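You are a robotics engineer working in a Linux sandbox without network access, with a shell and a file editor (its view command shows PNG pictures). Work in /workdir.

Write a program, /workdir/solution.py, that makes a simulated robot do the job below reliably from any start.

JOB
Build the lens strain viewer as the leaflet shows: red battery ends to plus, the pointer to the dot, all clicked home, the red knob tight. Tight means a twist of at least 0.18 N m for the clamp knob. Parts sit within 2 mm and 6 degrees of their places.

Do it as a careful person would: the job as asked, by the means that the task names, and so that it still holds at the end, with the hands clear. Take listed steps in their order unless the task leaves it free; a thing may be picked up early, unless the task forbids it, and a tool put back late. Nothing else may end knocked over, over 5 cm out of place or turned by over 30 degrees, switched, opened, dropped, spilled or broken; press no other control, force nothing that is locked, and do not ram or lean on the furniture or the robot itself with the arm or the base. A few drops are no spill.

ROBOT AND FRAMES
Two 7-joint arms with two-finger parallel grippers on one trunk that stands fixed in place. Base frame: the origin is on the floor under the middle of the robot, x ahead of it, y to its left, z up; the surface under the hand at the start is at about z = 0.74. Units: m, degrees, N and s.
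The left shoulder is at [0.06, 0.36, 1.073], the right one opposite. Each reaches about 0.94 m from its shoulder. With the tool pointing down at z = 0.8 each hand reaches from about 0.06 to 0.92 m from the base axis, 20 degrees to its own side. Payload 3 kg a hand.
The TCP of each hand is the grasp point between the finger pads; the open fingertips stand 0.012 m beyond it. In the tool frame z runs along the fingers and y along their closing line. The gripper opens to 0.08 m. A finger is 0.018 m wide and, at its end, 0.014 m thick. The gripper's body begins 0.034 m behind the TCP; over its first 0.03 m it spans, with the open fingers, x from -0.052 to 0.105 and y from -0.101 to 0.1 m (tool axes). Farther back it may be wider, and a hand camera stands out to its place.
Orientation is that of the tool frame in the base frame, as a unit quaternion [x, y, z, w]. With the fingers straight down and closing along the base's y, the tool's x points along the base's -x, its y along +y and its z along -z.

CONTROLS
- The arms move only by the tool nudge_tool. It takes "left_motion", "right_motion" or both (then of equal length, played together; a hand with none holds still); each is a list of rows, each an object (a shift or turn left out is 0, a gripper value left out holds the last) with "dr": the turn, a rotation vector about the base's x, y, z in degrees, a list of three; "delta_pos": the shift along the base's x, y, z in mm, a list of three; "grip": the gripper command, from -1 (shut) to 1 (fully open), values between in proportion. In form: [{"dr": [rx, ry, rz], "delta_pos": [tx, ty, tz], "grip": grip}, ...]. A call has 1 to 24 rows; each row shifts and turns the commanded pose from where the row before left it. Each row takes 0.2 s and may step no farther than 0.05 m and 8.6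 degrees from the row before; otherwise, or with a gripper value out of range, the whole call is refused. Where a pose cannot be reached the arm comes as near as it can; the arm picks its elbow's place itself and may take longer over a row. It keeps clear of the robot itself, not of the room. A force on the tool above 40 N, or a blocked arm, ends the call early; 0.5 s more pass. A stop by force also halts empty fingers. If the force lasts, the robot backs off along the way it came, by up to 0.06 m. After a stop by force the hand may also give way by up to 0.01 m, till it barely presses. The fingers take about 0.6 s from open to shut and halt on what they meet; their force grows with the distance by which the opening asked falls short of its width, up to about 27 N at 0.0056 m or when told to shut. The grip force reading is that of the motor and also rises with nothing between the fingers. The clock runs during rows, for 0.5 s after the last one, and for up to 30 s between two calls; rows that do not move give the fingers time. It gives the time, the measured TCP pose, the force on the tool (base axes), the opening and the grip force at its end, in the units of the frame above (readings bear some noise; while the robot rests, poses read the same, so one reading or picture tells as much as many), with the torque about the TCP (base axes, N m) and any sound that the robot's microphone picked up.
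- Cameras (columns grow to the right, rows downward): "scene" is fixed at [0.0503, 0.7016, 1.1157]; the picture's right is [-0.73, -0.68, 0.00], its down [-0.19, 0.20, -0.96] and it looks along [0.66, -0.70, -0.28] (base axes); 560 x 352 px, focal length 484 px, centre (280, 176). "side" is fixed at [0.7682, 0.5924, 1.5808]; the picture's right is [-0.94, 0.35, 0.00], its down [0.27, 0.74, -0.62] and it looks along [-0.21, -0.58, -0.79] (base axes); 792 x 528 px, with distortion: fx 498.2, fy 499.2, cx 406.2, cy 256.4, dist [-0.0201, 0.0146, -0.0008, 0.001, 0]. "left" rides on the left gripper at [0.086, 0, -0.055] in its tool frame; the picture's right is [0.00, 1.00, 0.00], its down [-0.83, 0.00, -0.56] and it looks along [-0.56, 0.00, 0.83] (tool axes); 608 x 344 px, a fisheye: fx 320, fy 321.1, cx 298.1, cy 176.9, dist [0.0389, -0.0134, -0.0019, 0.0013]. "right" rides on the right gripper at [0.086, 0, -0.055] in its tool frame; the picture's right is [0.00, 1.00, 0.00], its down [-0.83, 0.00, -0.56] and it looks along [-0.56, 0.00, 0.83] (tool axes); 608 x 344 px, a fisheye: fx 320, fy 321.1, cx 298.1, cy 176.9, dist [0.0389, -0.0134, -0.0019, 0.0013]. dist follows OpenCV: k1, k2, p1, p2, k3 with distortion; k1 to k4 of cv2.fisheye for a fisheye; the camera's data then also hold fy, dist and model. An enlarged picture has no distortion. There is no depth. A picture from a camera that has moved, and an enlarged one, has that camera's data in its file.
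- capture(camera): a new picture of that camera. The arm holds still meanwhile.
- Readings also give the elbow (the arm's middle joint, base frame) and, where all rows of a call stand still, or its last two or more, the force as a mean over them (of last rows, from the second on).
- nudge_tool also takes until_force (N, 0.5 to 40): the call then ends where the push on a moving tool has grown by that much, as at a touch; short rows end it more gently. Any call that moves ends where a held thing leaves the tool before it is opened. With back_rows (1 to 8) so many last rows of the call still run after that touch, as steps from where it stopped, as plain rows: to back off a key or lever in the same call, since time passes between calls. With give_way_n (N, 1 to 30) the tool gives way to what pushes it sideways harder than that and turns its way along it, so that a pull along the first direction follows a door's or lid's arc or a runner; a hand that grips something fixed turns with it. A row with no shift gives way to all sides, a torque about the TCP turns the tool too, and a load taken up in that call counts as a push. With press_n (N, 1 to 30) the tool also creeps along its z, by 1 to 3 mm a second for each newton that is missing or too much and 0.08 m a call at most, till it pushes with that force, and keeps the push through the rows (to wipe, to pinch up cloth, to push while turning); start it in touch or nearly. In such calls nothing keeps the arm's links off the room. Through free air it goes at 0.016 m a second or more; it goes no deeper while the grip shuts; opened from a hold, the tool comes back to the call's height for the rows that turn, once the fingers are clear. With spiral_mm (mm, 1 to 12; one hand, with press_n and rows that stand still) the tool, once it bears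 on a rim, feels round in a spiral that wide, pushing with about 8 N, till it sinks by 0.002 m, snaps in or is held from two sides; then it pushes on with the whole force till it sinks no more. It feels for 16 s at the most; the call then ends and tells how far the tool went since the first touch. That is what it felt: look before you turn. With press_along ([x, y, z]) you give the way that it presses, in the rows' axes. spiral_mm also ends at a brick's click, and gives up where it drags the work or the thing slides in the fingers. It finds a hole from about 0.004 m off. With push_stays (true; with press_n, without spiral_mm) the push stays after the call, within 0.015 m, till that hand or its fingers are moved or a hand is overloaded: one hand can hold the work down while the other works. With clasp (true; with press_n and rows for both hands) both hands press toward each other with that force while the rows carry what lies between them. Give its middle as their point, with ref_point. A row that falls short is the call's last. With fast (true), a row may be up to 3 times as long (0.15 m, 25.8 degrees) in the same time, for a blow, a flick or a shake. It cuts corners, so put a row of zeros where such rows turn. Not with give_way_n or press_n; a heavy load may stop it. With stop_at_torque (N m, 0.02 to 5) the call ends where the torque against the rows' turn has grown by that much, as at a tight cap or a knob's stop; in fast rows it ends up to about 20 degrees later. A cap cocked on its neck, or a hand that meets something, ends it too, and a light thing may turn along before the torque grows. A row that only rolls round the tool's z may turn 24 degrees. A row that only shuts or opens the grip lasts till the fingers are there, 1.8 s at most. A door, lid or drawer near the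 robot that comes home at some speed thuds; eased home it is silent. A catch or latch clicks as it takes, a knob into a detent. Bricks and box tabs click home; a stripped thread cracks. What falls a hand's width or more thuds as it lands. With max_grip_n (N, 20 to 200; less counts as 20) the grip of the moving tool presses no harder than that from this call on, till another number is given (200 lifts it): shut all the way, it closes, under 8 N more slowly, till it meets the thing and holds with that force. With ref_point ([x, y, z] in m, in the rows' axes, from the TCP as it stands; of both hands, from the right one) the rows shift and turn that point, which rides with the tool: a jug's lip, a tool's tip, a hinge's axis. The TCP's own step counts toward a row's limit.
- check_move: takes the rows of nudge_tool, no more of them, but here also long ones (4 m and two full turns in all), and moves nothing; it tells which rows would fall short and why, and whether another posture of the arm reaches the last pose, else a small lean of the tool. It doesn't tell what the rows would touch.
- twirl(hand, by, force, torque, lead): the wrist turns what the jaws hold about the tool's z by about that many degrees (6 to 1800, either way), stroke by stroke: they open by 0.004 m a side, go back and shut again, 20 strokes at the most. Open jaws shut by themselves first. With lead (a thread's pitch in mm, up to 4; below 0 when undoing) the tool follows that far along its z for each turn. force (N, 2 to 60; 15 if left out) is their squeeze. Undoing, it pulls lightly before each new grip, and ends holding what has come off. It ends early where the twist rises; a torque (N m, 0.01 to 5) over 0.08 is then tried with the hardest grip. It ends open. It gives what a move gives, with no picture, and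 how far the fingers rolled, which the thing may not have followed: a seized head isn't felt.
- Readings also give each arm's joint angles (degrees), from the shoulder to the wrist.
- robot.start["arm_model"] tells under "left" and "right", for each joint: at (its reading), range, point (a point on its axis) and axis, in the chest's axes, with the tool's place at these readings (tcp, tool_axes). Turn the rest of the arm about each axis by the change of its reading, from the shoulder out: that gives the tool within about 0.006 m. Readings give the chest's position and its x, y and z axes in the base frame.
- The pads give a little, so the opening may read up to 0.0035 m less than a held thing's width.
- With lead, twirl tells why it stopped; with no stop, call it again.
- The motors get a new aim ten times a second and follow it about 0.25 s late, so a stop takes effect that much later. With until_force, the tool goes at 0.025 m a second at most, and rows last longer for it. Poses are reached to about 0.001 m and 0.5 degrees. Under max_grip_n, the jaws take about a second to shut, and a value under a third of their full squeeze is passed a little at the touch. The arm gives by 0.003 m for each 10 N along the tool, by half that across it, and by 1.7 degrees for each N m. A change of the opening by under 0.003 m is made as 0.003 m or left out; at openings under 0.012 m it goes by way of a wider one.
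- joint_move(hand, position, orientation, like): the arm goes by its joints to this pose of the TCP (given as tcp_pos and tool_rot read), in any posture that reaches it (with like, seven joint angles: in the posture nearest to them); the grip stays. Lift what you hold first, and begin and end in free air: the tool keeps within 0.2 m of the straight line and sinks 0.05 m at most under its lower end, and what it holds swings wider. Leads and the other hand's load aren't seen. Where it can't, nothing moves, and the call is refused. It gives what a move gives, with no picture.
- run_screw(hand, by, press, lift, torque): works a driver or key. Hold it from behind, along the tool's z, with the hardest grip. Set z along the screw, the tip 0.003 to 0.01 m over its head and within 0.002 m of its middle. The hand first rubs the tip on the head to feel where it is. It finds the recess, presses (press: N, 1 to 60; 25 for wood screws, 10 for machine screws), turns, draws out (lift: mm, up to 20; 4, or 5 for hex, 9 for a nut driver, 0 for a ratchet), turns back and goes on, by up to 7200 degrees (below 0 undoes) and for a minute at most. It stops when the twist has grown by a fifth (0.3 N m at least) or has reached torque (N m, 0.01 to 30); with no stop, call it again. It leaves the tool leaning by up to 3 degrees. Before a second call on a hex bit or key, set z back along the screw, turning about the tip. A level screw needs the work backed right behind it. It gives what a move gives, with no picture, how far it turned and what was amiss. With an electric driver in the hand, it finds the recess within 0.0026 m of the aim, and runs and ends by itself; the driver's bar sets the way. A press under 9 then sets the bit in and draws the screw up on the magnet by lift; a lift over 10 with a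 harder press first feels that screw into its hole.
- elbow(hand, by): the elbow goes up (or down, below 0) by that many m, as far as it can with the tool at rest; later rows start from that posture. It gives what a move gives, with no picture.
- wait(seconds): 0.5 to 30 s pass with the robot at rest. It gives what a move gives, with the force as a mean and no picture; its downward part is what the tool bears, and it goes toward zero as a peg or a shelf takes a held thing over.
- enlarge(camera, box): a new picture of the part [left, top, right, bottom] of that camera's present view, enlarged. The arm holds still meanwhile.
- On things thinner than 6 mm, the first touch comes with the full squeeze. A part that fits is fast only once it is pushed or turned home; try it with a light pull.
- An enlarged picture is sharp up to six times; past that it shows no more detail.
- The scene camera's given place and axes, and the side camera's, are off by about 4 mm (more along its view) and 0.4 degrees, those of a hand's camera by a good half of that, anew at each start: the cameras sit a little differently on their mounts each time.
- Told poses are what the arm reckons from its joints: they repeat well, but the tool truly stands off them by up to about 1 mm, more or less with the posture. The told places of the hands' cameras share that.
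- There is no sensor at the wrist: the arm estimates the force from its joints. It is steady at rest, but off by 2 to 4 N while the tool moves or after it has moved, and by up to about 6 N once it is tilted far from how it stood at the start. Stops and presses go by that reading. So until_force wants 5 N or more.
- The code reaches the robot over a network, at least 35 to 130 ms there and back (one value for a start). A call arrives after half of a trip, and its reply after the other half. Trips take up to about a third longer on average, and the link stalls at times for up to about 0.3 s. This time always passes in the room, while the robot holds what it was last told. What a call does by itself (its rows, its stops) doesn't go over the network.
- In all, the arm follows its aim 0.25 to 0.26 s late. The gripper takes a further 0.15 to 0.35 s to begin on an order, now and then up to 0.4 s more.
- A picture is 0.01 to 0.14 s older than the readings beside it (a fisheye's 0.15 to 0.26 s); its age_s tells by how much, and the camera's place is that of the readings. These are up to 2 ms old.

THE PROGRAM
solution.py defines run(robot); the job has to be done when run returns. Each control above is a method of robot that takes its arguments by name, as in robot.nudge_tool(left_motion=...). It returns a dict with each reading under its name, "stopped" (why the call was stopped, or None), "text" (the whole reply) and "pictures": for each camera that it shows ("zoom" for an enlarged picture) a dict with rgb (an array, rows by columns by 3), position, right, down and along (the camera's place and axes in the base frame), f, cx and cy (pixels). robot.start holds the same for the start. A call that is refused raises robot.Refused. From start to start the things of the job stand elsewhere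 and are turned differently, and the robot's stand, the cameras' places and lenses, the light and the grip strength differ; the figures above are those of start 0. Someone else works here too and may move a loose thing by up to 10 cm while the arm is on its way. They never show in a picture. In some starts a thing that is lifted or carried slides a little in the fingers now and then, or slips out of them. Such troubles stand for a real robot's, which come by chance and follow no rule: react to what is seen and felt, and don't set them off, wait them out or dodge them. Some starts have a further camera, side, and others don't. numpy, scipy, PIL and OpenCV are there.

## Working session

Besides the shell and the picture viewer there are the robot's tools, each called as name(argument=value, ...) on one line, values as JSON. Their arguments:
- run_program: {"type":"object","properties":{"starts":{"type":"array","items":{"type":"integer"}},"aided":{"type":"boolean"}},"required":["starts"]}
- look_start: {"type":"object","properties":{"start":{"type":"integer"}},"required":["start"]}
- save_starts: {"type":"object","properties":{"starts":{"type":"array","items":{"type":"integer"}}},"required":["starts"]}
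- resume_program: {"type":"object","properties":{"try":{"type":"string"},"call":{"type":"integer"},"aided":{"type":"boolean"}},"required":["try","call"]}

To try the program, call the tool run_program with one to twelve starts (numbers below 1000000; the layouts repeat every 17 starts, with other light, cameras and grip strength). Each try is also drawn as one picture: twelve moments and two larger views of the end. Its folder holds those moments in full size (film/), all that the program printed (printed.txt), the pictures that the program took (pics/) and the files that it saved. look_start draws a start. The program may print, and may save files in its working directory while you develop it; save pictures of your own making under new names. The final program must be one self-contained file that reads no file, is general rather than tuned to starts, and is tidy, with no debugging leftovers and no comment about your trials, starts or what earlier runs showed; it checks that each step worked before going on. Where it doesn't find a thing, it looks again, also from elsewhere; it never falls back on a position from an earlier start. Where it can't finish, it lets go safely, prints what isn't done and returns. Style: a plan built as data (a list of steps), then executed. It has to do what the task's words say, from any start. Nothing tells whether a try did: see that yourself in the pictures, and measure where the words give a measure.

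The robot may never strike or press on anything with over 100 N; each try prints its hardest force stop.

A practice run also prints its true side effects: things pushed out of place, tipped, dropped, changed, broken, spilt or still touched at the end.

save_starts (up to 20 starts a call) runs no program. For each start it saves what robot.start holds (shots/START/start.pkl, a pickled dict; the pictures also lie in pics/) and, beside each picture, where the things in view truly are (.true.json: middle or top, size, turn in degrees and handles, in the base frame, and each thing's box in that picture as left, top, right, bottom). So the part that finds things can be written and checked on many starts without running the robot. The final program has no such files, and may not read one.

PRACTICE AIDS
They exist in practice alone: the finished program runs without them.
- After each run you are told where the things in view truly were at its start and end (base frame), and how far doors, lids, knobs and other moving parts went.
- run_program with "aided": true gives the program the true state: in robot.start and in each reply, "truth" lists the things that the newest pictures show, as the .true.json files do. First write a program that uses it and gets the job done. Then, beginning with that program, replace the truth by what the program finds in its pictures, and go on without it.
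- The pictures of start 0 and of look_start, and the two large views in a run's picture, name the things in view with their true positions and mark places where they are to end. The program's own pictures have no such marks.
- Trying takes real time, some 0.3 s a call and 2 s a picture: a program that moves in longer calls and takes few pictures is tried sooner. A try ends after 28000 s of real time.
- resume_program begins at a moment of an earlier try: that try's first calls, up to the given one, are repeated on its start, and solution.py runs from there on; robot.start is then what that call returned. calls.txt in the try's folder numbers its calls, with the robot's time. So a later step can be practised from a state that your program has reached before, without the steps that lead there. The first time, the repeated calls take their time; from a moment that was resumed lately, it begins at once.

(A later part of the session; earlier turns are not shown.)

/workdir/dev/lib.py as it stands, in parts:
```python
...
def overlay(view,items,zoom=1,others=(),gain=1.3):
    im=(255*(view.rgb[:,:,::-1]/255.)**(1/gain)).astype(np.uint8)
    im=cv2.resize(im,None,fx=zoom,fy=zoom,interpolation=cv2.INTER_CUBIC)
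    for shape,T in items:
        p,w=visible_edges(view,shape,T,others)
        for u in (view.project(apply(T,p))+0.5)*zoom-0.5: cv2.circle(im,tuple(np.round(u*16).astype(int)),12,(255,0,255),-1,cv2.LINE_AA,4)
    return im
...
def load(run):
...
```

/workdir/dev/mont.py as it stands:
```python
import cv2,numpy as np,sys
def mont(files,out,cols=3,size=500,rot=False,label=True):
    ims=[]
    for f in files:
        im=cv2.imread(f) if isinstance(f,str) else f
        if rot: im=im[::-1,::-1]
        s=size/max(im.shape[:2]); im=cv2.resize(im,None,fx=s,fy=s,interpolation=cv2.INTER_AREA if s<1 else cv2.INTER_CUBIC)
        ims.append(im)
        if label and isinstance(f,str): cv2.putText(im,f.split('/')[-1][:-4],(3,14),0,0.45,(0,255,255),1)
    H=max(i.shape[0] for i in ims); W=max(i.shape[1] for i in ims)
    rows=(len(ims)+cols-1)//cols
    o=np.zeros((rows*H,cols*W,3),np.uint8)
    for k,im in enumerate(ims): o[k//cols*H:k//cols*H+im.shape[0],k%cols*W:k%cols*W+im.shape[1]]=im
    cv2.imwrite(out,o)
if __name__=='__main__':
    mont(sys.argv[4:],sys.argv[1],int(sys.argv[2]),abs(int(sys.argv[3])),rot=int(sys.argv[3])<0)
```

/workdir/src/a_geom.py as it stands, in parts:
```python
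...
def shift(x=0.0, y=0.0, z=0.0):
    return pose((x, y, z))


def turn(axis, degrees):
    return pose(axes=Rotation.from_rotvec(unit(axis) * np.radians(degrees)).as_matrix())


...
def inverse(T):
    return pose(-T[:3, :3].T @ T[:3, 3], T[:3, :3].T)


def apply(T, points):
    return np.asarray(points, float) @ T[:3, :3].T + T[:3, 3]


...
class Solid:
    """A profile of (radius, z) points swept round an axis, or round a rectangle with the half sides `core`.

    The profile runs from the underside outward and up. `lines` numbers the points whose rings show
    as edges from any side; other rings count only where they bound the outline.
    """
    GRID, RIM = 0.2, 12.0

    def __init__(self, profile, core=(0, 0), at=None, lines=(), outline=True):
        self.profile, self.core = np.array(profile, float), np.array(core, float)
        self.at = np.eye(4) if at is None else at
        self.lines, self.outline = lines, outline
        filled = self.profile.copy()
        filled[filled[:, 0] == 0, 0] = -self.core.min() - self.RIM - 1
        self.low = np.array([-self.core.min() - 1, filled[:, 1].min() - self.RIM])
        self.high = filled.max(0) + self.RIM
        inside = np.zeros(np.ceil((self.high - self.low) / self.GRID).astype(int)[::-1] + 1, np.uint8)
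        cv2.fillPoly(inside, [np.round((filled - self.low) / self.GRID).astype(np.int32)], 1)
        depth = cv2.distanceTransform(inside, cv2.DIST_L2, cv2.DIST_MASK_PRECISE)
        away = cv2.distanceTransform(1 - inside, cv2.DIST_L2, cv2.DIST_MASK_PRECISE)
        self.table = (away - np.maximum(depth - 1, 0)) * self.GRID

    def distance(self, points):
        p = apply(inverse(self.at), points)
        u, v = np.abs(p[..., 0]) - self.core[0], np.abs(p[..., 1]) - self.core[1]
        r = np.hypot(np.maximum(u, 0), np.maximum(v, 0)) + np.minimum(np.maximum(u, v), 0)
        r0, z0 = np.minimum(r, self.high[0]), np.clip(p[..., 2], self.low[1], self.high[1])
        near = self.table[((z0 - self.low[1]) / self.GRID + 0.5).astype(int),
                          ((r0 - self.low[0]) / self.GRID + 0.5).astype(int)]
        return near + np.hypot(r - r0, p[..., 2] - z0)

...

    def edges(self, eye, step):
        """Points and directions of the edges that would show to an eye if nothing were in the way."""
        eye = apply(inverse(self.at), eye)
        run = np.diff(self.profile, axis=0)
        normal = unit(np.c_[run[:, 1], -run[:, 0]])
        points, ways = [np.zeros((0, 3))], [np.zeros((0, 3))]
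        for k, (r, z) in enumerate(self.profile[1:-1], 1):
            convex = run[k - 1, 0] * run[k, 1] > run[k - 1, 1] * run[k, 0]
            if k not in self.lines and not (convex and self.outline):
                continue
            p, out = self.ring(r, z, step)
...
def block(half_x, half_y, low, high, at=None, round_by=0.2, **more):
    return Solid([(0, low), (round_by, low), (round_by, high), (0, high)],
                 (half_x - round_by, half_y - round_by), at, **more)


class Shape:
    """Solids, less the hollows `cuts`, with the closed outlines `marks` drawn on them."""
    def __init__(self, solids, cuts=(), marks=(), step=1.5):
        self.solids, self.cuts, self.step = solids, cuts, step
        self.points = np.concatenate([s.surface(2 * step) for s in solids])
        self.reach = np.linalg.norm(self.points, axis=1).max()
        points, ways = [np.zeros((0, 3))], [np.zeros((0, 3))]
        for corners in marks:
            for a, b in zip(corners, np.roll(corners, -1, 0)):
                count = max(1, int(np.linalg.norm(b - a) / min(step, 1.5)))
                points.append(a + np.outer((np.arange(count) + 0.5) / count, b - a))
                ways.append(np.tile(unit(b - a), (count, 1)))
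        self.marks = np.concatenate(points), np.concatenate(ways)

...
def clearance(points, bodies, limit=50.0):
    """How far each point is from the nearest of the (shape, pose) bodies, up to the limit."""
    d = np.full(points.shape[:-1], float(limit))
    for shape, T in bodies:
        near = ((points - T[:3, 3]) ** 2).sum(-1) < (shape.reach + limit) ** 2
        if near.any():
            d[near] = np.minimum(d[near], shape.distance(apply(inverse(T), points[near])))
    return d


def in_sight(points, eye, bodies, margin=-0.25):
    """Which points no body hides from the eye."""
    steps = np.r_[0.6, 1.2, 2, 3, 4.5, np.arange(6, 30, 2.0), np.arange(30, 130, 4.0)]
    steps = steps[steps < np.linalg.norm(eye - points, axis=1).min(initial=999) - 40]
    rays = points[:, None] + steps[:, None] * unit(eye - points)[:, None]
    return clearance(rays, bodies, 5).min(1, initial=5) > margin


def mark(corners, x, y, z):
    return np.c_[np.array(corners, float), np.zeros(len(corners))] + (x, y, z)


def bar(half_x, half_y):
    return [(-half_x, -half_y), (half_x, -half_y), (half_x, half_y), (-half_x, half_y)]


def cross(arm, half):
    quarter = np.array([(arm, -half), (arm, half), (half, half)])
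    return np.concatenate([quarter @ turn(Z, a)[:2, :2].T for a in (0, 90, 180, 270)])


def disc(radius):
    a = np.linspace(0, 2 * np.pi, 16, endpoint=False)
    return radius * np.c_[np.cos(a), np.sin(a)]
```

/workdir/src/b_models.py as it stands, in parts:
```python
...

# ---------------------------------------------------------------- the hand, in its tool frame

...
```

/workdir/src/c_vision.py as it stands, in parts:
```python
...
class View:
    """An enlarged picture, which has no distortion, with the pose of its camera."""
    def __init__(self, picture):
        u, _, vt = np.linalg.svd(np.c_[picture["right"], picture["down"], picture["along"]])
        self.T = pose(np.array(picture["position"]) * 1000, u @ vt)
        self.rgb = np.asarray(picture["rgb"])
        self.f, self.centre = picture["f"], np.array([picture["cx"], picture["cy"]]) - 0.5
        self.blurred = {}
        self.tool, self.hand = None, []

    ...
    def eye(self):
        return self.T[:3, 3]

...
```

run_program(starts=[17,18,19,20,21,22,23,24,25], aided=true)

```text
start 17: the program ran to its end; ended at 50 s after 34 calls; force stops 0; side effects: none; picture: runs/012_start17/film.png
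truly, at the start (base frame, m): diffuser cup middle [0.573, -0.337, 0.766], turned 91.0 degrees; teal filter ring middle [0.618, -0.41, 0.757], turned 25.0 degrees; filter arm middle [0.724, 0.327, 0.771], turned -90.0 degrees; yellow filter ring middle [0.768, -0.153, 0.757], turned -171.0 degrees; eyepiece middle [0.737, -0.426, 0.762], turned 6.0 degrees; battery middle [0.496, 0.246, 0.747], turned -68.0 degrees; battery middle [0.527, 0.183, 0.759], turned -126.0 degrees; battery cover middle [0.625, 0.266, 0.761], turned 72.0 degrees; lamp module middle [0.814, -0.255, 0.751], turned -55.0 degrees; square column middle [0.719, 0.205, 0.821], turned -90.0 degrees; clamp knob middle [0.673, -0.139, 0.75], turned 157.0 degrees; dimmer knob middle [0.643, -0.341, 0.76], turned -157.0 degrees; right strain viewer parts board middle [0.645, -0.278, 0.75], turned -85.0 degrees; viewer housing middle [0.679, 0.005, 0.764], turned -90.0 degrees; left strain viewer parts board middle [0.649, 0.285, 0.755], turned -90.0 degrees
truly, at the end (base frame, m): diffuser cup middle [0.573, -0.337, 0.766], turned 91.0 degrees; teal filter ring middle [0.618, -0.41, 0.757], turned 25.0 degrees; filter arm middle [0.724, 0.327, 0.771], turned -90.0 degrees; yellow filter ring middle [0.768, -0.153, 0.757], turned -171.0 degrees; eyepiece middle [0.737, -0.426, 0.762], turned 6.0 degrees; battery middle [0.496, 0.246, 0.747], turned -68.0 degrees; battery middle [0.527, 0.183, 0.759], turned -126.0 degrees; battery cover middle [0.625, 0.266, 0.761], turned 72.0 degrees; lamp module middle [0.814, -0.255, 0.751], turned -55.0 degrees; square column middle [0.719, 0.205, 0.821], turned -90.0 degrees; clamp knob middle [0.673, -0.139, 0.75], turned 157.0 degrees; dimmer knob middle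 [0.643, -0.341, 0.76], turned -157.0 degrees; right strain viewer parts board middle [0.645, -0.278, 0.75], turned -85.0 degrees; left strain viewer parts board middle [0.649, 0.285, 0.755], turned -90.0 degrees

start 18: the program ran to its end; ended at 51 s after 34 calls; force stops 0; side effects: none; picture: runs/012_start18/film.png
truly, at the start (base frame, m): diffuser cup middle [0.459, -0.328, 0.761], turned -111.0 degrees; teal filter ring middle [0.566, -0.407, 0.756], turned -48.0 degrees; filter arm middle [0.674, 0.327, 0.771], turned -90.0 degrees; yellow filter ring middle [0.476, -0.198, 0.761], turned 21.0 degrees; eyepiece middle [0.672, -0.314, 0.766], turned 33.0 degrees; battery middle [0.661, 0.478, 0.747], turned -167.0 degrees; battery middle [0.612, 0.119, 0.747], turned -52.0 degrees; battery cover middle [0.468, 0.42, 0.757], turned -167.0 degrees; lamp module middle [0.663, -0.472, 0.751], turned -85.0 degrees; square column middle [0.669, 0.205, 0.821], turned -90.0 degrees; clamp knob middle [0.599, -0.171, 0.759], turned -160.0 degrees; dimmer knob middle [0.542, -0.212, 0.76], turned 66.0 degrees; right strain viewer parts board middle [0.599, -0.275, 0.75], turned -90.0 degrees; left strain viewer parts board middle [0.599, 0.285, 0.755], turned -90.0 degrees; viewer housing middle [0.629, 0.005, 0.764], turned -90.0 degrees; strain viewer leaflet middle [0.902, -0.014, 0.873], turned -102.0 degrees
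truly, at the end (base frame, m): diffuser cup middle [0.459, -0.328, 0.761], turned -111.0 degrees; teal filter ring middle [0.566, -0.407, 0.756], turned -48.0 degrees; filter arm middle [0.674, 0.327, 0.771], turned -90.0 degrees; yellow filter ring middle [0.476, -0.198, 0.761], turned 21.0 degrees; eyepiece middle [0.672, -0.314, 0.766], turned 33.0 degrees; battery middle [0.661, 0.478, 0.747], turned -167.0 degrees; battery middle [0.612, 0.119, 0.747], turned -52.0 degrees; battery cover middle [0.468, 0.42, 0.757], turned -167.0 degrees; lamp module middle [0.663, -0.472, 0.751], turned -85.0 degrees; square column middle [0.669, 0.205, 0.821], turned -90.0 degrees; clamp knob middle [0.599, -0.171, 0.759], turned -160.0 degrees; dimmer knob middle [0.542, -0.212, 0.76], turned 66.0 degrees; left strain viewer parts board middle [0.599, 0.285, 0.755], turned -90.0 degrees; right strain viewer parts board middle [0.599, -0.275, 0.75], turned -90.0 degrees

start 19: the program ran to its end; ended at 51 s after 34 calls; force stops 0; side effects: none; picture: runs/012_start19/film.png
truly, at the start (base frame, m): diffuser cup middle [0.484, -0.28, 0.766], turned -83.0 degrees; teal filter ring middle [0.684, -0.302, 0.758], turned 110.0 degrees; filter arm middle [0.629, 0.385, 0.771], turned -81.0 degrees; yellow filter ring middle [0.466, -0.152, 0.758], turned -170.0 degrees; eyepiece middle [0.559, -0.331, 0.766], turned -139.0 degrees; battery middle [0.468, 0.324, 0.759], turned -6.0 degrees; battery middle [0.502, 0.216, 0.759], turned 44.0 degrees; battery cover middle [0.529, 0.451, 0.761], turned 84.0 degrees; lamp module middle [0.72, -0.161, 0.763], turned -149.0 degrees; square column middle [0.642, 0.263, 0.821], turned -81.0 degrees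; clamp knob middle [0.638, -0.119, 0.759], turned -112.0 degrees; dimmer knob middle [0.543, -0.123, 0.76], turned 76.0 degrees; right strain viewer parts board middle [0.588, -0.221, 0.75], turned -101.0 degrees; left strain viewer parts board middle [0.561, 0.332, 0.755], turned -81.0 degrees; viewer housing middle [0.629, 0.055, 0.764], turned -90.0 degrees
truly, at the end (base frame, m): diffuser cup middle [0.484, -0.28, 0.766], turned -83.0 degrees; teal filter ring middle [0.684, -0.302, 0.758], turned 110.0 degrees; filter arm middle [0.629, 0.385, 0.771], turned -81.0 degrees; yellow filter ring middle [0.466, -0.152, 0.758], turned -170.0 degrees; eyepiece middle [0.559, -0.331, 0.766], turned -139.0 degrees; battery middle [0.468, 0.324, 0.759], turned -6.0 degrees; battery middle [0.502, 0.216, 0.759], turned 44.0 degrees; battery cover middle [0.529, 0.451, 0.761], turned 84.0 degrees; lamp module middle [0.72, -0.161, 0.763], turned -149.0 degrees; square column middle [0.642, 0.263, 0.821], turned -81.0 degrees; clamp knob middle [0.638, -0.119, 0.759], turned -112.0 degrees; dimmer knob middle [0.543, -0.123, 0.76], turned 76.0 degrees; left strain viewer parts board middle [0.561, 0.332, 0.755], turned -81.0 degrees; right strain viewer parts board middle [0.588, -0.221, 0.75], turned -101.0 degrees

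start 20: the program ran to its end; ended at 53 s after 34 calls; force stops 0; side effects: none; picture: runs/012_start20/film.png
truly, at the start (base frame, m): diffuser cup middle [0.503, -0.243, 0.766], turned 7.0 degrees; teal filter ring middle [0.527, -0.356, 0.756], turned 130.0 degrees; filter arm middle [0.556, 0.378, 0.771], turned -88.0 degrees; yellow filter ring middle [0.44, -0.348, 0.761], turned -22.0 degrees; eyepiece middle [0.462, -0.138, 0.766], turned 30.0 degrees; battery middle [0.681, 0.227, 0.747], turned -77.0 degrees; battery middle [0.543, 0.159, 0.747], turned 164.0 degrees; battery cover middle [0.45, 0.398, 0.761], turned 63.0 degrees; lamp module middle [0.575, -0.049, 0.751], turned 64.0 degrees; square column middle [0.556, 0.256, 0.821], turned -88.0 degrees; clamp knob middle [0.366, -0.291, 0.753], turned 108.0 degrees; dimmer knob middle [0.555, -0.188, 0.76], turned 24.0 degrees; right strain viewer parts board middle [0.499, -0.225, 0.75], turned -90.0 degrees; left strain viewer parts board middle [0.482, 0.333, 0.755], turned -88.0 degrees; viewer housing middle [0.529, 0.055, 0.764], turned -90.0 degrees; strain viewer leaflet middle [0.83, 0.136, 0.873], turned -76.0 degrees
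truly, at the end (base frame, m): diffuser cup middle [0.503, -0.243, 0.766], turned 7.0 degrees; teal filter ring middle [0.527, -0.356, 0.756], turned 130.0 degrees; filter arm middle [0.556, 0.378, 0.771], turned -88.0 degrees; yellow filter ring middle [0.44, -0.348, 0.761], turned -22.0 degrees; eyepiece middle [0.462, -0.138, 0.766], turned 30.0 degrees; battery middle [0.681, 0.227, 0.747], turned -77.0 degrees; battery middle [0.543, 0.159, 0.747], turned 164.0 degrees; battery cover middle [0.45, 0.398, 0.761], turned 63.0 degrees; lamp module middle [0.575, -0.049, 0.751], turned 64.0 degrees; square column middle [0.556, 0.256, 0.821], turned -88.0 degrees; clamp knob middle [0.366, -0.291, 0.753], turned 108.0 degrees; dimmer knob middle [0.555, -0.188, 0.76], turned 24.0 degrees; left strain viewer parts board middle [0.482, 0.333, 0.755], turned -88.0 degrees; right strain viewer parts board middle [0.499, -0.225, 0.75], turned -90.0 degrees; viewer housing middle [0.529, 0.055, 0.764], turned -90.0 degrees

start 21: the program ran to its end; ended at 51 s after 34 calls; force stops 0; side effects: none; picture: runs/012_start21/film.png
truly, at the start (base frame, m): diffuser cup middle [0.491, -0.305, 0.766], turned 104.0 degrees; teal filter ring middle [0.474, -0.387, 0.757], turned 112.0 degrees; filter arm middle [0.626, 0.254, 0.771], turned -86.0 degrees; yellow filter ring middle [0.472, -0.21, 0.756], turned 108.0 degrees; eyepiece middle [0.649, -0.453, 0.766], turned 77.0 degrees; battery middle [0.518, 0.325, 0.759], turned -168.0 degrees; battery middle [0.516, 0.271, 0.759], turned -151.0 degrees; battery cover middle [0.513, 0.11, 0.761], turned -156.0 degrees; lamp module middle [0.61, -0.381, 0.763], turned 51.0 degrees; square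 column middle [0.63, 0.132, 0.821], turned -86.0 degrees; clamp knob middle [0.705, -0.256, 0.759], turned 59.0 degrees; dimmer knob middle [0.705, -0.186, 0.752], turned -3.0 degrees; left strain viewer parts board middle [0.554, 0.207, 0.755], turned -86.0 degrees; right strain viewer parts board middle [0.605, -0.333, 0.75], turned -91.0 degrees; viewer housing middle [0.629, -0.045, 0.764], turned -90.0 degrees; strain viewer leaflet middle [0.884, -0.092, 0.873], turned -88.0 degrees
truly, at the end (base frame, m): diffuser cup middle [0.491, -0.305, 0.766], turned 104.0 degrees; teal filter ring middle [0.474, -0.387, 0.757], turned 112.0 degrees; filter arm middle [0.626, 0.254, 0.771], turned -86.0 degrees; yellow filter ring middle [0.472, -0.21, 0.756], turned 108.0 degrees; eyepiece middle [0.649, -0.453, 0.766], turned 77.0 degrees; battery middle [0.518, 0.325, 0.759], turned -168.0 degrees; battery middle [0.516, 0.271, 0.759], turned -151.0 degrees; battery cover middle [0.513, 0.11, 0.761], turned -156.0 degrees; lamp module middle [0.61, -0.381, 0.763], turned 51.0 degrees; square column middle [0.63, 0.132, 0.821], turned -86.0 degrees; clamp knob middle [0.705, -0.256, 0.759], turned 59.0 degrees; dimmer knob middle [0.705, -0.186, 0.752], turned -3.0 degrees; right strain viewer parts board middle [0.605, -0.333, 0.75], turned -91.0 degrees; left strain viewer parts board middle [0.554, 0.207, 0.755], turned -86.0 degrees

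start 22: the program ran to its end; ended at 50 s after 34 calls; force stops 0; side effects: none; picture: runs/012_start22/film.png
truly, at the start (base frame, m): diffuser cup middle [0.638, -0.34, 0.766], turned 43.0 degrees; teal filter ring middle [0.482, -0.317, 0.758], turned 75.0 degrees; filter arm middle [0.602, 0.416, 0.771], turned -85.0 degrees; yellow filter ring middle [0.67, -0.214, 0.761], turned -155.0 degrees; eyepiece middle [0.535, -0.22, 0.766], turned 80.0 degrees; battery middle [0.509, 0.149, 0.747], turned 37.0 degrees; battery middle [0.362, 0.402, 0.747], turned -139.0 degrees; battery cover middle [0.529, 0.314, 0.761], turned -91.0 degrees; lamp module middle [0.527, -0.11, 0.763], turned -58.0 degrees; square column middle [0.608, 0.294, 0.821], turned -85.0 degrees; clamp knob middle [0.462, -0.155, 0.759], turned 92.0 degrees; dimmer knob middle [0.433, -0.112, 0.752], turned 83.0 degrees; right strain viewer parts board middle [0.568, -0.219, 0.75], turned -96.0 degrees; strain viewer leaflet middle [0.836, -0.067, 0.873], turned -95.0 degrees; left strain viewer parts board middle [0.531, 0.368, 0.755], turned -85.0 degrees; viewer housing middle [0.579, 0.055, 0.764], turned -90.0 degrees
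truly, at the end (base frame, m): diffuser cup middle [0.638, -0.34, 0.766], turned 43.0 degrees; teal filter ring middle [0.482, -0.317, 0.758], turned 75.0 degrees; filter arm middle [0.602, 0.416, 0.771], turned -85.0 degrees; yellow filter ring middle [0.67, -0.214, 0.761], turned -155.0 degrees; eyepiece middle [0.535, -0.22, 0.766], turned 80.0 degrees; battery middle [0.509, 0.149, 0.747], turned 37.0 degrees; battery middle [0.362, 0.402, 0.747], turned -139.0 degrees; battery cover middle [0.529, 0.314, 0.761], turned -91.0 degrees; lamp module middle [0.527, -0.11, 0.763], turned -58.0 degrees; square column middle [0.608, 0.294, 0.821], turned -85.0 degrees; clamp knob middle [0.462, -0.155, 0.759], turned 92.0 degrees; dimmer knob middle [0.433, -0.112, 0.752], turned 83.0 degrees; left strain viewer parts board middle [0.531, 0.368, 0.755], turned -85.0 degrees; right strain viewer parts board middle [0.568, -0.219, 0.75], turned -96.0 degrees

start 23: the program ran to its end; ended at 52 s after 34 calls; force stops 0; side effects: none; picture: runs/012_start23/film.png
truly, at the start (base frame, m): diffuser cup middle [0.524, -0.209, 0.766], turned -120.0 degrees; teal filter ring middle [0.491, -0.329, 0.758], turned 85.0 degrees; filter arm middle [0.657, 0.412, 0.771], turned -83.0 degrees; yellow filter ring middle [0.713, -0.174, 0.757], turned -49.0 degrees; eyepiece middle [0.6, -0.32, 0.766], turned -87.0 degrees; battery middle [0.54, 0.376, 0.759], turned 134.0 degrees; battery middle [0.79, 0.368, 0.747], turned -48.0 degrees; battery cover middle [0.514, 0.236, 0.761], turned 172.0 degrees; lamp module middle [0.514, -0.122, 0.762], turned -93.0 degrees; square column middle [0.666, 0.29, 0.821], turned -83.0 degrees; clamp knob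 middle [0.64, -0.256, 0.759], turned -125.0 degrees; dimmer knob middle [0.59, -0.084, 0.752], turned -3.0 degrees; right strain viewer parts board middle [0.575, -0.226, 0.75], turned -93.0 degrees; left strain viewer parts board middle [0.588, 0.361, 0.755], turned -83.0 degrees; viewer housing middle [0.629, 0.055, 0.764], turned -90.0 degrees
truly, at the end (base frame, m): diffuser cup middle [0.524, -0.209, 0.766], turned -120.0 degrees; teal filter ring middle [0.491, -0.329, 0.758], turned 85.0 degrees; filter arm middle [0.657, 0.412, 0.771], turned -83.0 degrees; yellow filter ring middle [0.713, -0.174, 0.757], turned -49.0 degrees; eyepiece middle [0.6, -0.32, 0.766], turned -87.0 degrees; battery middle [0.54, 0.376, 0.759], turned 134.0 degrees; battery middle [0.79, 0.368, 0.747], turned -48.0 degrees; battery cover middle [0.514, 0.236, 0.761], turned 172.0 degrees; lamp module middle [0.514, -0.122, 0.762], turned -93.0 degrees; square column middle [0.666, 0.29, 0.821], turned -83.0 degrees; clamp knob middle [0.64, -0.256, 0.759], turned -125.0 degrees; dimmer knob middle [0.59, -0.084, 0.752], turned -3.0 degrees; left strain viewer parts board middle [0.588, 0.361, 0.755], turned -83.0 degrees; right strain viewer parts board middle [0.575, -0.226, 0.75], turned -93.0 degrees

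start 24: the program ran to its end; ended at 52 s after 34 calls; force stops 0; side effects: none; picture: runs/012_start24/film.png
truly, at the start (base frame, m): diffuser cup middle [0.493, -0.413, 0.761], turned -90.0 degrees; teal filter ring middle [0.581, -0.393, 0.758], turned 117.0 degrees; filter arm middle [0.615, 0.323, 0.771], turned -95.0 degrees; yellow filter ring middle [0.567, -0.309, 0.761], turned 123.0 degrees; eyepiece middle [0.662, -0.388, 0.766], turned 97.0 degrees; battery middle [0.442, 0.171, 0.759], turned 34.0 degrees; battery middle [0.69, 0.249, 0.747], turned -98.0 degrees; battery cover middle [0.52, 0.297, 0.761], turned 110.0 degrees; lamp module middle [0.41, -0.154, 0.751], turned 137.0 degrees; square column middle [0.6, 0.202, 0.821], turned -95.0 degrees; clamp knob middle [0.528, -0.215, 0.759], turned -147.0 degrees; dimmer knob middle [0.677, -0.258, 0.76], turned 134.0 degrees; right strain viewer parts board middle [0.571, -0.269, 0.75], turned -88.0 degrees; left strain viewer parts board middle [0.537, 0.287, 0.755], turned -95.0 degrees; viewer housing middle [0.579, 0.005, 0.764], turned -90.0 degrees; strain viewer leaflet middle [0.885, 0.079, 0.873], turned -97.0 degrees
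truly, at the end (base frame, m): diffuser cup middle [0.493, -0.413, 0.761], turned -90.0 degrees; teal filter ring middle [0.581, -0.393, 0.758], turned 117.0 degrees; filter arm middle [0.615, 0.323, 0.771], turned -95.0 degrees; yellow filter ring middle [0.567, -0.309, 0.761], turned 123.0 degrees; eyepiece middle [0.662, -0.388, 0.766], turned 97.0 degrees; battery middle [0.442, 0.171, 0.759], turned 34.0 degrees; battery middle [0.69, 0.249, 0.747], turned -98.0 degrees; battery cover middle [0.52, 0.297, 0.761], turned 110.0 degrees; lamp module middle [0.41, -0.154, 0.751], turned 137.0 degrees; square column middle [0.6, 0.202, 0.821], turned -95.0 degrees; clamp knob middle [0.528, -0.215, 0.759], turned -147.0 degrees; dimmer knob middle [0.677, -0.258, 0.76], turned 134.0 degrees; left strain viewer parts board middle [0.537, 0.287, 0.755], turned -95.0 degrees; right strain viewer parts board middle [0.571, -0.269, 0.75], turned -88.0 degrees

start 25: the program ran to its end; ended at 51 s after 34 calls; force stops 0; side effects: none; picture: runs/012_start25/film.png
truly, at the start (base frame, m): diffuser cup middle [0.5, -0.227, 0.766], turned -151.0 degrees; teal filter ring middle [0.678, -0.386, 0.758], turned 148.0 degrees; filter arm middle [0.653, 0.304, 0.771], turned -90.0 degrees; yellow filter ring middle [0.496, -0.341, 0.761], turned 0.0 degrees; eyepiece middle [0.594, -0.37, 0.766], turned 168.0 degrees; battery middle [0.517, 0.164, 0.759], turned -41.0 degrees; battery middle [0.596, 0.18, 0.759], turned -66.0 degrees; battery cover middle [0.563, 0.311, 0.761], turned -90.0 degrees; lamp module middle [0.772, -0.209, 0.751], turned -159.0 degrees; square column middle [0.649, 0.182, 0.821], turned -90.0 degrees; clamp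 knob middle [0.602, -0.265, 0.759], turned -118.0 degrees; dimmer knob middle [0.668, -0.253, 0.76], turned -24.0 degrees; right strain viewer parts board middle [0.595, -0.279, 0.75], turned -93.0 degrees; left strain viewer parts board middle [0.579, 0.261, 0.755], turned -90.0 degrees; viewer housing middle [0.629, 0.005, 0.764], turned -90.0 degrees; strain viewer leaflet middle [0.91, -0.06, 0.873], turned -100.0 degrees
truly, at the end (base frame, m): diffuser cup middle [0.5, -0.227, 0.766], turned -151.0 degrees; teal filter ring middle [0.678, -0.386, 0.758], turned 148.0 degrees; filter arm middle [0.653, 0.304, 0.771], turned -90.0 degrees; yellow filter ring middle [0.496, -0.341, 0.761], turned 0.0 degrees; eyepiece middle [0.594, -0.37, 0.766], turned 168.0 degrees; battery middle [0.517, 0.164, 0.759], turned -41.0 degrees; battery middle [0.596, 0.18, 0.759], turned -66.0 degrees; battery cover middle [0.563, 0.311, 0.761], turned -90.0 degrees; lamp module middle [0.772, -0.209, 0.751], turned -159.0 degrees; square column middle [0.649, 0.182, 0.821], turned -90.0 degrees; clamp knob middle [0.602, -0.265, 0.759], turned -118.0 degrees; dimmer knob middle [0.668, -0.253, 0.76], turned -24.0 degrees; left strain viewer parts board middle [0.579, 0.261, 0.755], turned -90.0 degrees; right strain viewer parts board middle [0.595, -0.279, 0.75], turned -93.0 degrees
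```

```bash
cd /workdir && cat > /tmp/a.py <<'E'
import sys; sys.path.insert(0,'/workdir/dev')
from lib import *
ims=[]
for s in (17,20,23):
    V=load('012_start%d'%s); ims+=[v.rgb[:,:,::-1].copy() for v in V]
print([round(v.f) for v in V])
mont(ims,'/workdir/pics/m.png',6,300)
E
python /tmp/a.py
```

```text
[412, 411, 412, 413, 413, 412, 414, 413]
```

View /workdir/pics/m.png

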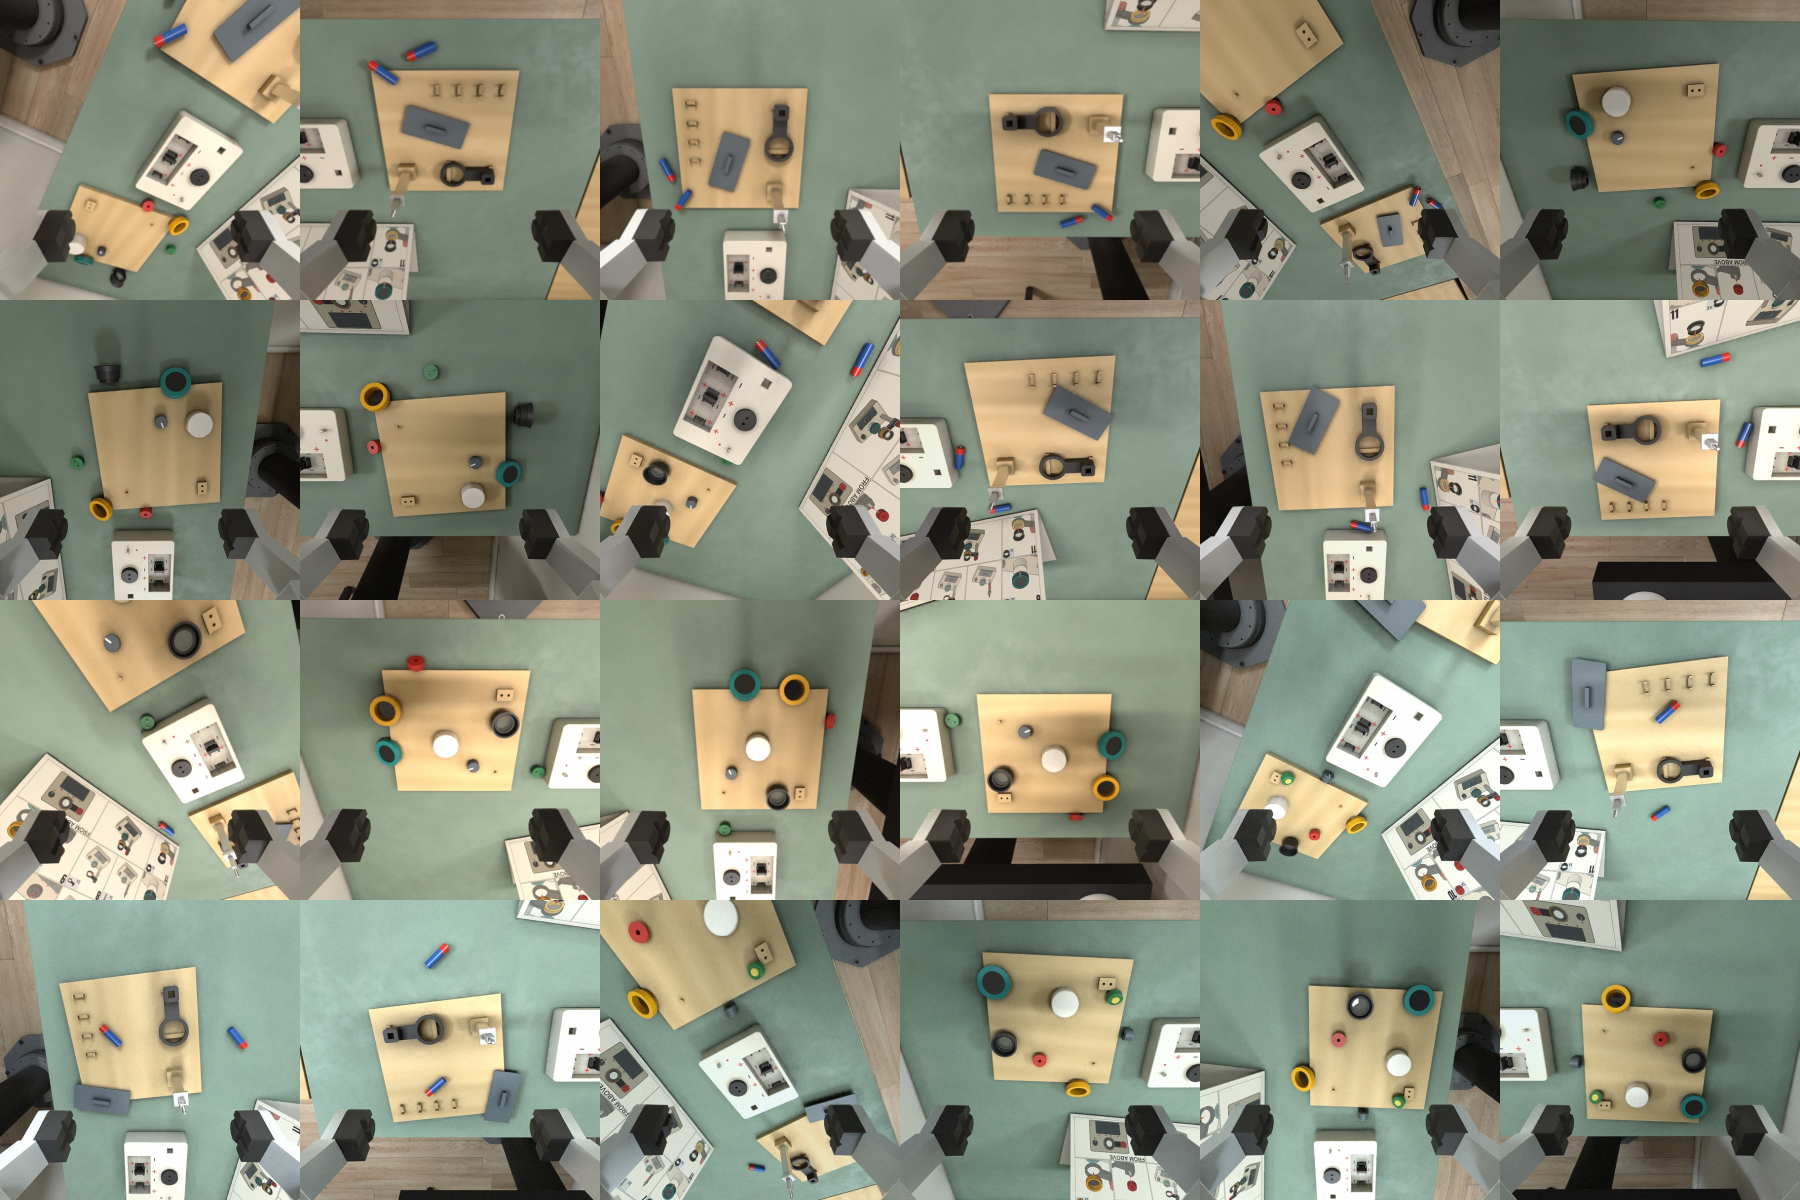

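```bash
cd /workdir && python - <<'E'
s=open('src/a_geom.py').read()
s=s.replace('''    def __init__(self, profile, core=(0, 0), at=None, lines=(), outline=True):
        self.profile, self.core = np.array(profile, float), np.array(core, float)
        self.at = np.eye(4) if at is None else at
        self.lines, self.outline = lines, outline
''','''    def __init__(self, profile, core=(0, 0), at=None, lines=(), outline=True, colour=None):
        self.profile, self.core = np.array(profile, float), np.array(core, float)
        self.at = np.eye(4) if at is None else at
        self.lines, self.outline, self.colour = lines, outline, colour
        self.back = inverse(self.at)
        self.grid = max(0.2, np.ptp(self.profile, axis=0).max() / 300)
''')
s=s.replace("    GRID, RIM = 0.2, 12.0\n","    RIM = 16.0\n").replace("self.GRID","self.grid").replace("p = apply(inverse(self.at), points)","p = apply(self.back, points)").replace("eye = apply(inverse(self.at), eye)","eye = apply(self.back, eye)")
s=s.replace('''    def edges(self, eye, step):
        """Points and directions''','''    def pieces(self):
        """Point sets whose convex hulls together cover the solid."""
        rising = [(a, b) for a, b in zip(self.profile[:-1], self.profile[1:]) if b[1] - a[1] > 0.5]
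        a = (np.arange(20) + 0.5) * np.pi / 10
        out = np.c_[np.cos(a), np.sin(a)]
        rings = [[np.c_[np.sign(out) * self.core + r * out, np.full(20, z)] for r, z in ends] for ends in rising]
        return [apply(self.at, np.concatenate(pair)) for pair in rings]

    def edges(self, eye, step):
        """Points and directions''')
s=s.replace('''        self.reach = np.linalg.norm(self.points, axis=1).max()
''','''        self.middle = (self.points.min(0) + self.points.max(0)) / 2
        self.reach = np.linalg.norm(self.points - self.middle, axis=1).max()
        self.pieces = [(s.colour, piece) for s in solids for piece in s.pieces()]
''')
s=s.replace("near = ((points - T[:3, 3]) ** 2).sum(-1)","near = ((points - apply(T, shape.middle)) ** 2).sum(-1)")
s=s.replace("steps = np.r_[0.6, 1.2, 2, 3, 4.5, np.arange(6, 30, 2.0), np.arange(30, 130, 4.0)]","steps = np.r_[0.6, 1.2, 2, 3, 4.5, np.arange(6, 36, 2.0), np.arange(36, 180, 5.0)]")
open('src/a_geom.py','w').write(s)
s=open('src/b_models.py').read()
hand=s[s.index('# ---------------------------------------------------------------- the hand'):]
open('src/c_hand.py','w').write('\n\n'+hand)
open('src/b_models.py','w').write('''

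# ---------------------------------------------------------------- what stands on the table

def housing_shape():
    """The housing, with its origin in the middle of the top face."""
    body = Solid([(0, -38), (7, -38), (8.4, -34.7), (8.4, -1.3), (7.1, 0), (0, 0)], (60.6, 81.6), colour="white")
    socket = Solid([(0, 0), (19.1, 0), (19.1, 6.7), (18.1, 7.7), (0, 7.7)], at=shift(31), lines=(1,), colour="dark")
    shaft = block(2.3, 3, 0, 10, shift(31, -66), outline=False)
    clips = [block(10.3, half, -23, top, shift(-37, y), outline=False, colour="dark")
             for y, half, top in ((0, 3, -5), (-47.5, 3, -9), (-9.5, 3, -9), (9.5, 3, -9), (47.5, 3, -9))]
    marks = [mark(disc(2), 14, -66, 0), mark(bar(6.15, 6.15), 31, 68, -1.3), mark(bar(24.9, 54.2), -37, 0, -1.3)]
    for x, z in ((-3, 0), (-19.5, -22.9), (-54.5, -22.9)):
        marks += [mark(cross(4.5, 0.8), x, y, z) for y in (-45.15, 12.2)]
        marks += [mark(bar(0.8, 3.5), x, y, z) for y in (45.15, -12.2)]
    cuts = [block(25.2, 54.5, -23, 20, shift(-37)), block(6.4, 6.4, -20, 20, shift(31, 68))]
    return Shape([body, socket, shaft, *clips], cuts, marks, step=2.5)


def board_shape(fixtures):
    """A parts board, with its origin in the middle of the top face."""
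    return Shape([block(125, 125, -12, 0)] + [block(dx, dy, 0, top, shift(x, y)) for x, y, dx, dy, top in fixtures], step=4)


HOUSING = housing_shape()
CRADLES = [(-92.2 + x, y, dx, 2.9, top) for y in (-13.8, 24.1, 61.2, 99.1)
           for x, dx, top in ((-9.2, 1.8, 12.6), (0, 9, 4.4), (9.2, 1.8, 12.6))]
LEFT_BOARD = board_shape([(70, -80, 16, 16, 18), (76, 4.5, 26.5, 4, 7), (76, 89.2, 16, 4, 7), *CRADLES])
RIGHT_BOARD = board_shape([(-85, 85, 10, 14, 8), (74.7, 82.5, 2.4, 2.4, 8)])
LEAFLET = Shape([block(4, 210, 0, 285, shift(4) @ turn(Y, 21.5))], step=8)


# ---------------------------------------------------------------- the parts, with z up as they sit when built in

def lathe(colour, *profile, **more):
    return Solid(profile, colour=colour, **more)


BATTERY = Shape([lathe("blue", (0, -25), (6.5, -25), (7, -24.5), (7, 10.5), (0, 10.5), lines=(3,)),
                 lathe("red", (0, 10.5), (7, 10.5), (7, 23.3), (6.5, 23.8), (0, 23.8)),
                 lathe(None, (0, 23.8), (2.3, 23.8), (2.3, 25), (0, 25), outline=False)], step=1)
COVER = Shape([block(59, 28, 3.3, 6.3, round_by=2.5, colour="dark"),
               Solid([(0, 0), (0.3, 0), (1.8, 1.5), (1.8, 3.3), (0, 3.3)], (52.7, 23.1), colour="dark"),
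               block(18, 4, 6.3, 17.8, round_by=1, colour="dark")], step=2)
DIMMER = Shape([lathe("dark", (0, 0), (11.2, 0), (12, 0.8), (12, 15), (11, 16), (0, 16))], step=1)
LAMP = Shape([lathe("green", (0, 0), (12.5, 0), (13, 0.5), (13, 11.9), (11.7, 13.2), (0, 13.2)),
              lathe("yellow", (0, 13.2), (7, 13.2), (6.2, 14.5), (0, 14.5), lines=(1,))], step=1)
PINS = Shape([lathe(None, (0, -7.8), (0.6, -7.8), (1.4, -6.3), (1.4, 0), (0, 0), at=shift(y=y)) for y in (-6, 6)], step=0.6)
CUP = Shape([lathe("white", (0, 24), (19.7, 24), (19.7, 1.2), (20.9, 0), (23, 0), (23, 26.6), (21.6, 28), (0, 28))], step=1.3)
TEAL = Shape([lathe("teal", (0, 7.5), (18, 7.5), (19, 9), (23.6, 9), (23.6, 1), (24.6, 0), (27.5, 0), (27.5, 13),
                    (19, 13), (19, 10.6), (0, 10.6), lines=(2, 9))], step=1.5)
COLUMN = Shape([block(6, 6, 0, 15.7, colour="white"), block(8, 8, 15.7, 90.3, colour="white"),
                block(12, 12, 90.3, 96.2, colour="white"), block(5, 5, 96.2, 119, colour="white"),
                lathe(None, (0, 119), (2.85, 119), (2.85, 134), (1.9, 135), (0, 135))], step=1.5)
ARM = Shape([lathe("dark", (21.5, 5), (21.5, 0), (28, 0), (28, 10), (21.5, 10), (21.5, 5), at=shift(68)),
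             block(13.7, 12.6, 0, 24, round_by=4.5, colour="dark"),
             block(17, 13, 0, 10, shift(27), colour="dark")],
            [block(5.3, 5.3, -5, 30)], [mark(bar(5.3, 5.3), 0, 0, 24)], step=2)
CLAMP = Shape([lathe("red", (3.3, 5), (3.3, 0), (8.8, 0), (8.8, 5.1), (14, 5.1), (14, 15.2), (3.3, 15.2), (3.3, 5),
                     lines=(1, 6))], step=1)
YELLOW = Shape([lathe("yellow", (0, 2.8), (17.9, 2.8), (17.9, 0), (19.5, 0), (21.1, 1.6), (21.1, 8), (26, 8), (26, 19),
                      (19, 19), (17.9, 17.9), (17.9, 6), (0, 6))], step=1.5)
EYEPIECE = Shape([lathe("dark", (0, 11), (13.9, 11), (13.9, 0), (16.3, 0), (17.4, 1.1), (17.4, 7), (21, 7), (21, 18.6),
                        (24, 28), (21, 28), (17, 18.8), (14, 18.8), (14, 16), (0, 16), lines=(1, 12))], step=1.3)
''')
E
git mv 2>/dev/null; mv src/c_vision.py src/d_vision.py; cat > /tmp/a.py <<'E'
import sys,time; sys.path.insert(0,'/workdir/dev')
t=time.time()
from lib import *
print(time.time()-t)
ims=[]
for s in (20,22):
    V=load('012_start%d'%s)
    TT={t['name']:t for v in V for t in (v.truth or [])}
    import json
    for f in glob.glob(f'/workdir/shots/{s%17}/pics/*.true.json'):
        j=json.load(open(f))
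        for t in (j if isinstance(j,list) else j['things']): TT.setdefault(t['name'],t)
    t=TT['strain viewer leaflet']; T=shift(*np.array(t['centre'][:2])*1000,740)@turn(Z,t['yaw']+90)@shift(-96.5)
    v=View(pickle.load(open(f'/workdir/shots/{s%17}/start.pkl','rb'))['pictures']['scene'])
    ims+=[overlay(V[2],[(LEAFLET,T)]),overlay(V[3],[(LEAFLET,T)]),overlay(v,[(LEAFLET,T)],2)]
mont(ims,'/workdir/pics/m.png',3,600)
E
python /tmp/a.py
```

```text
0.4673428535461426
```

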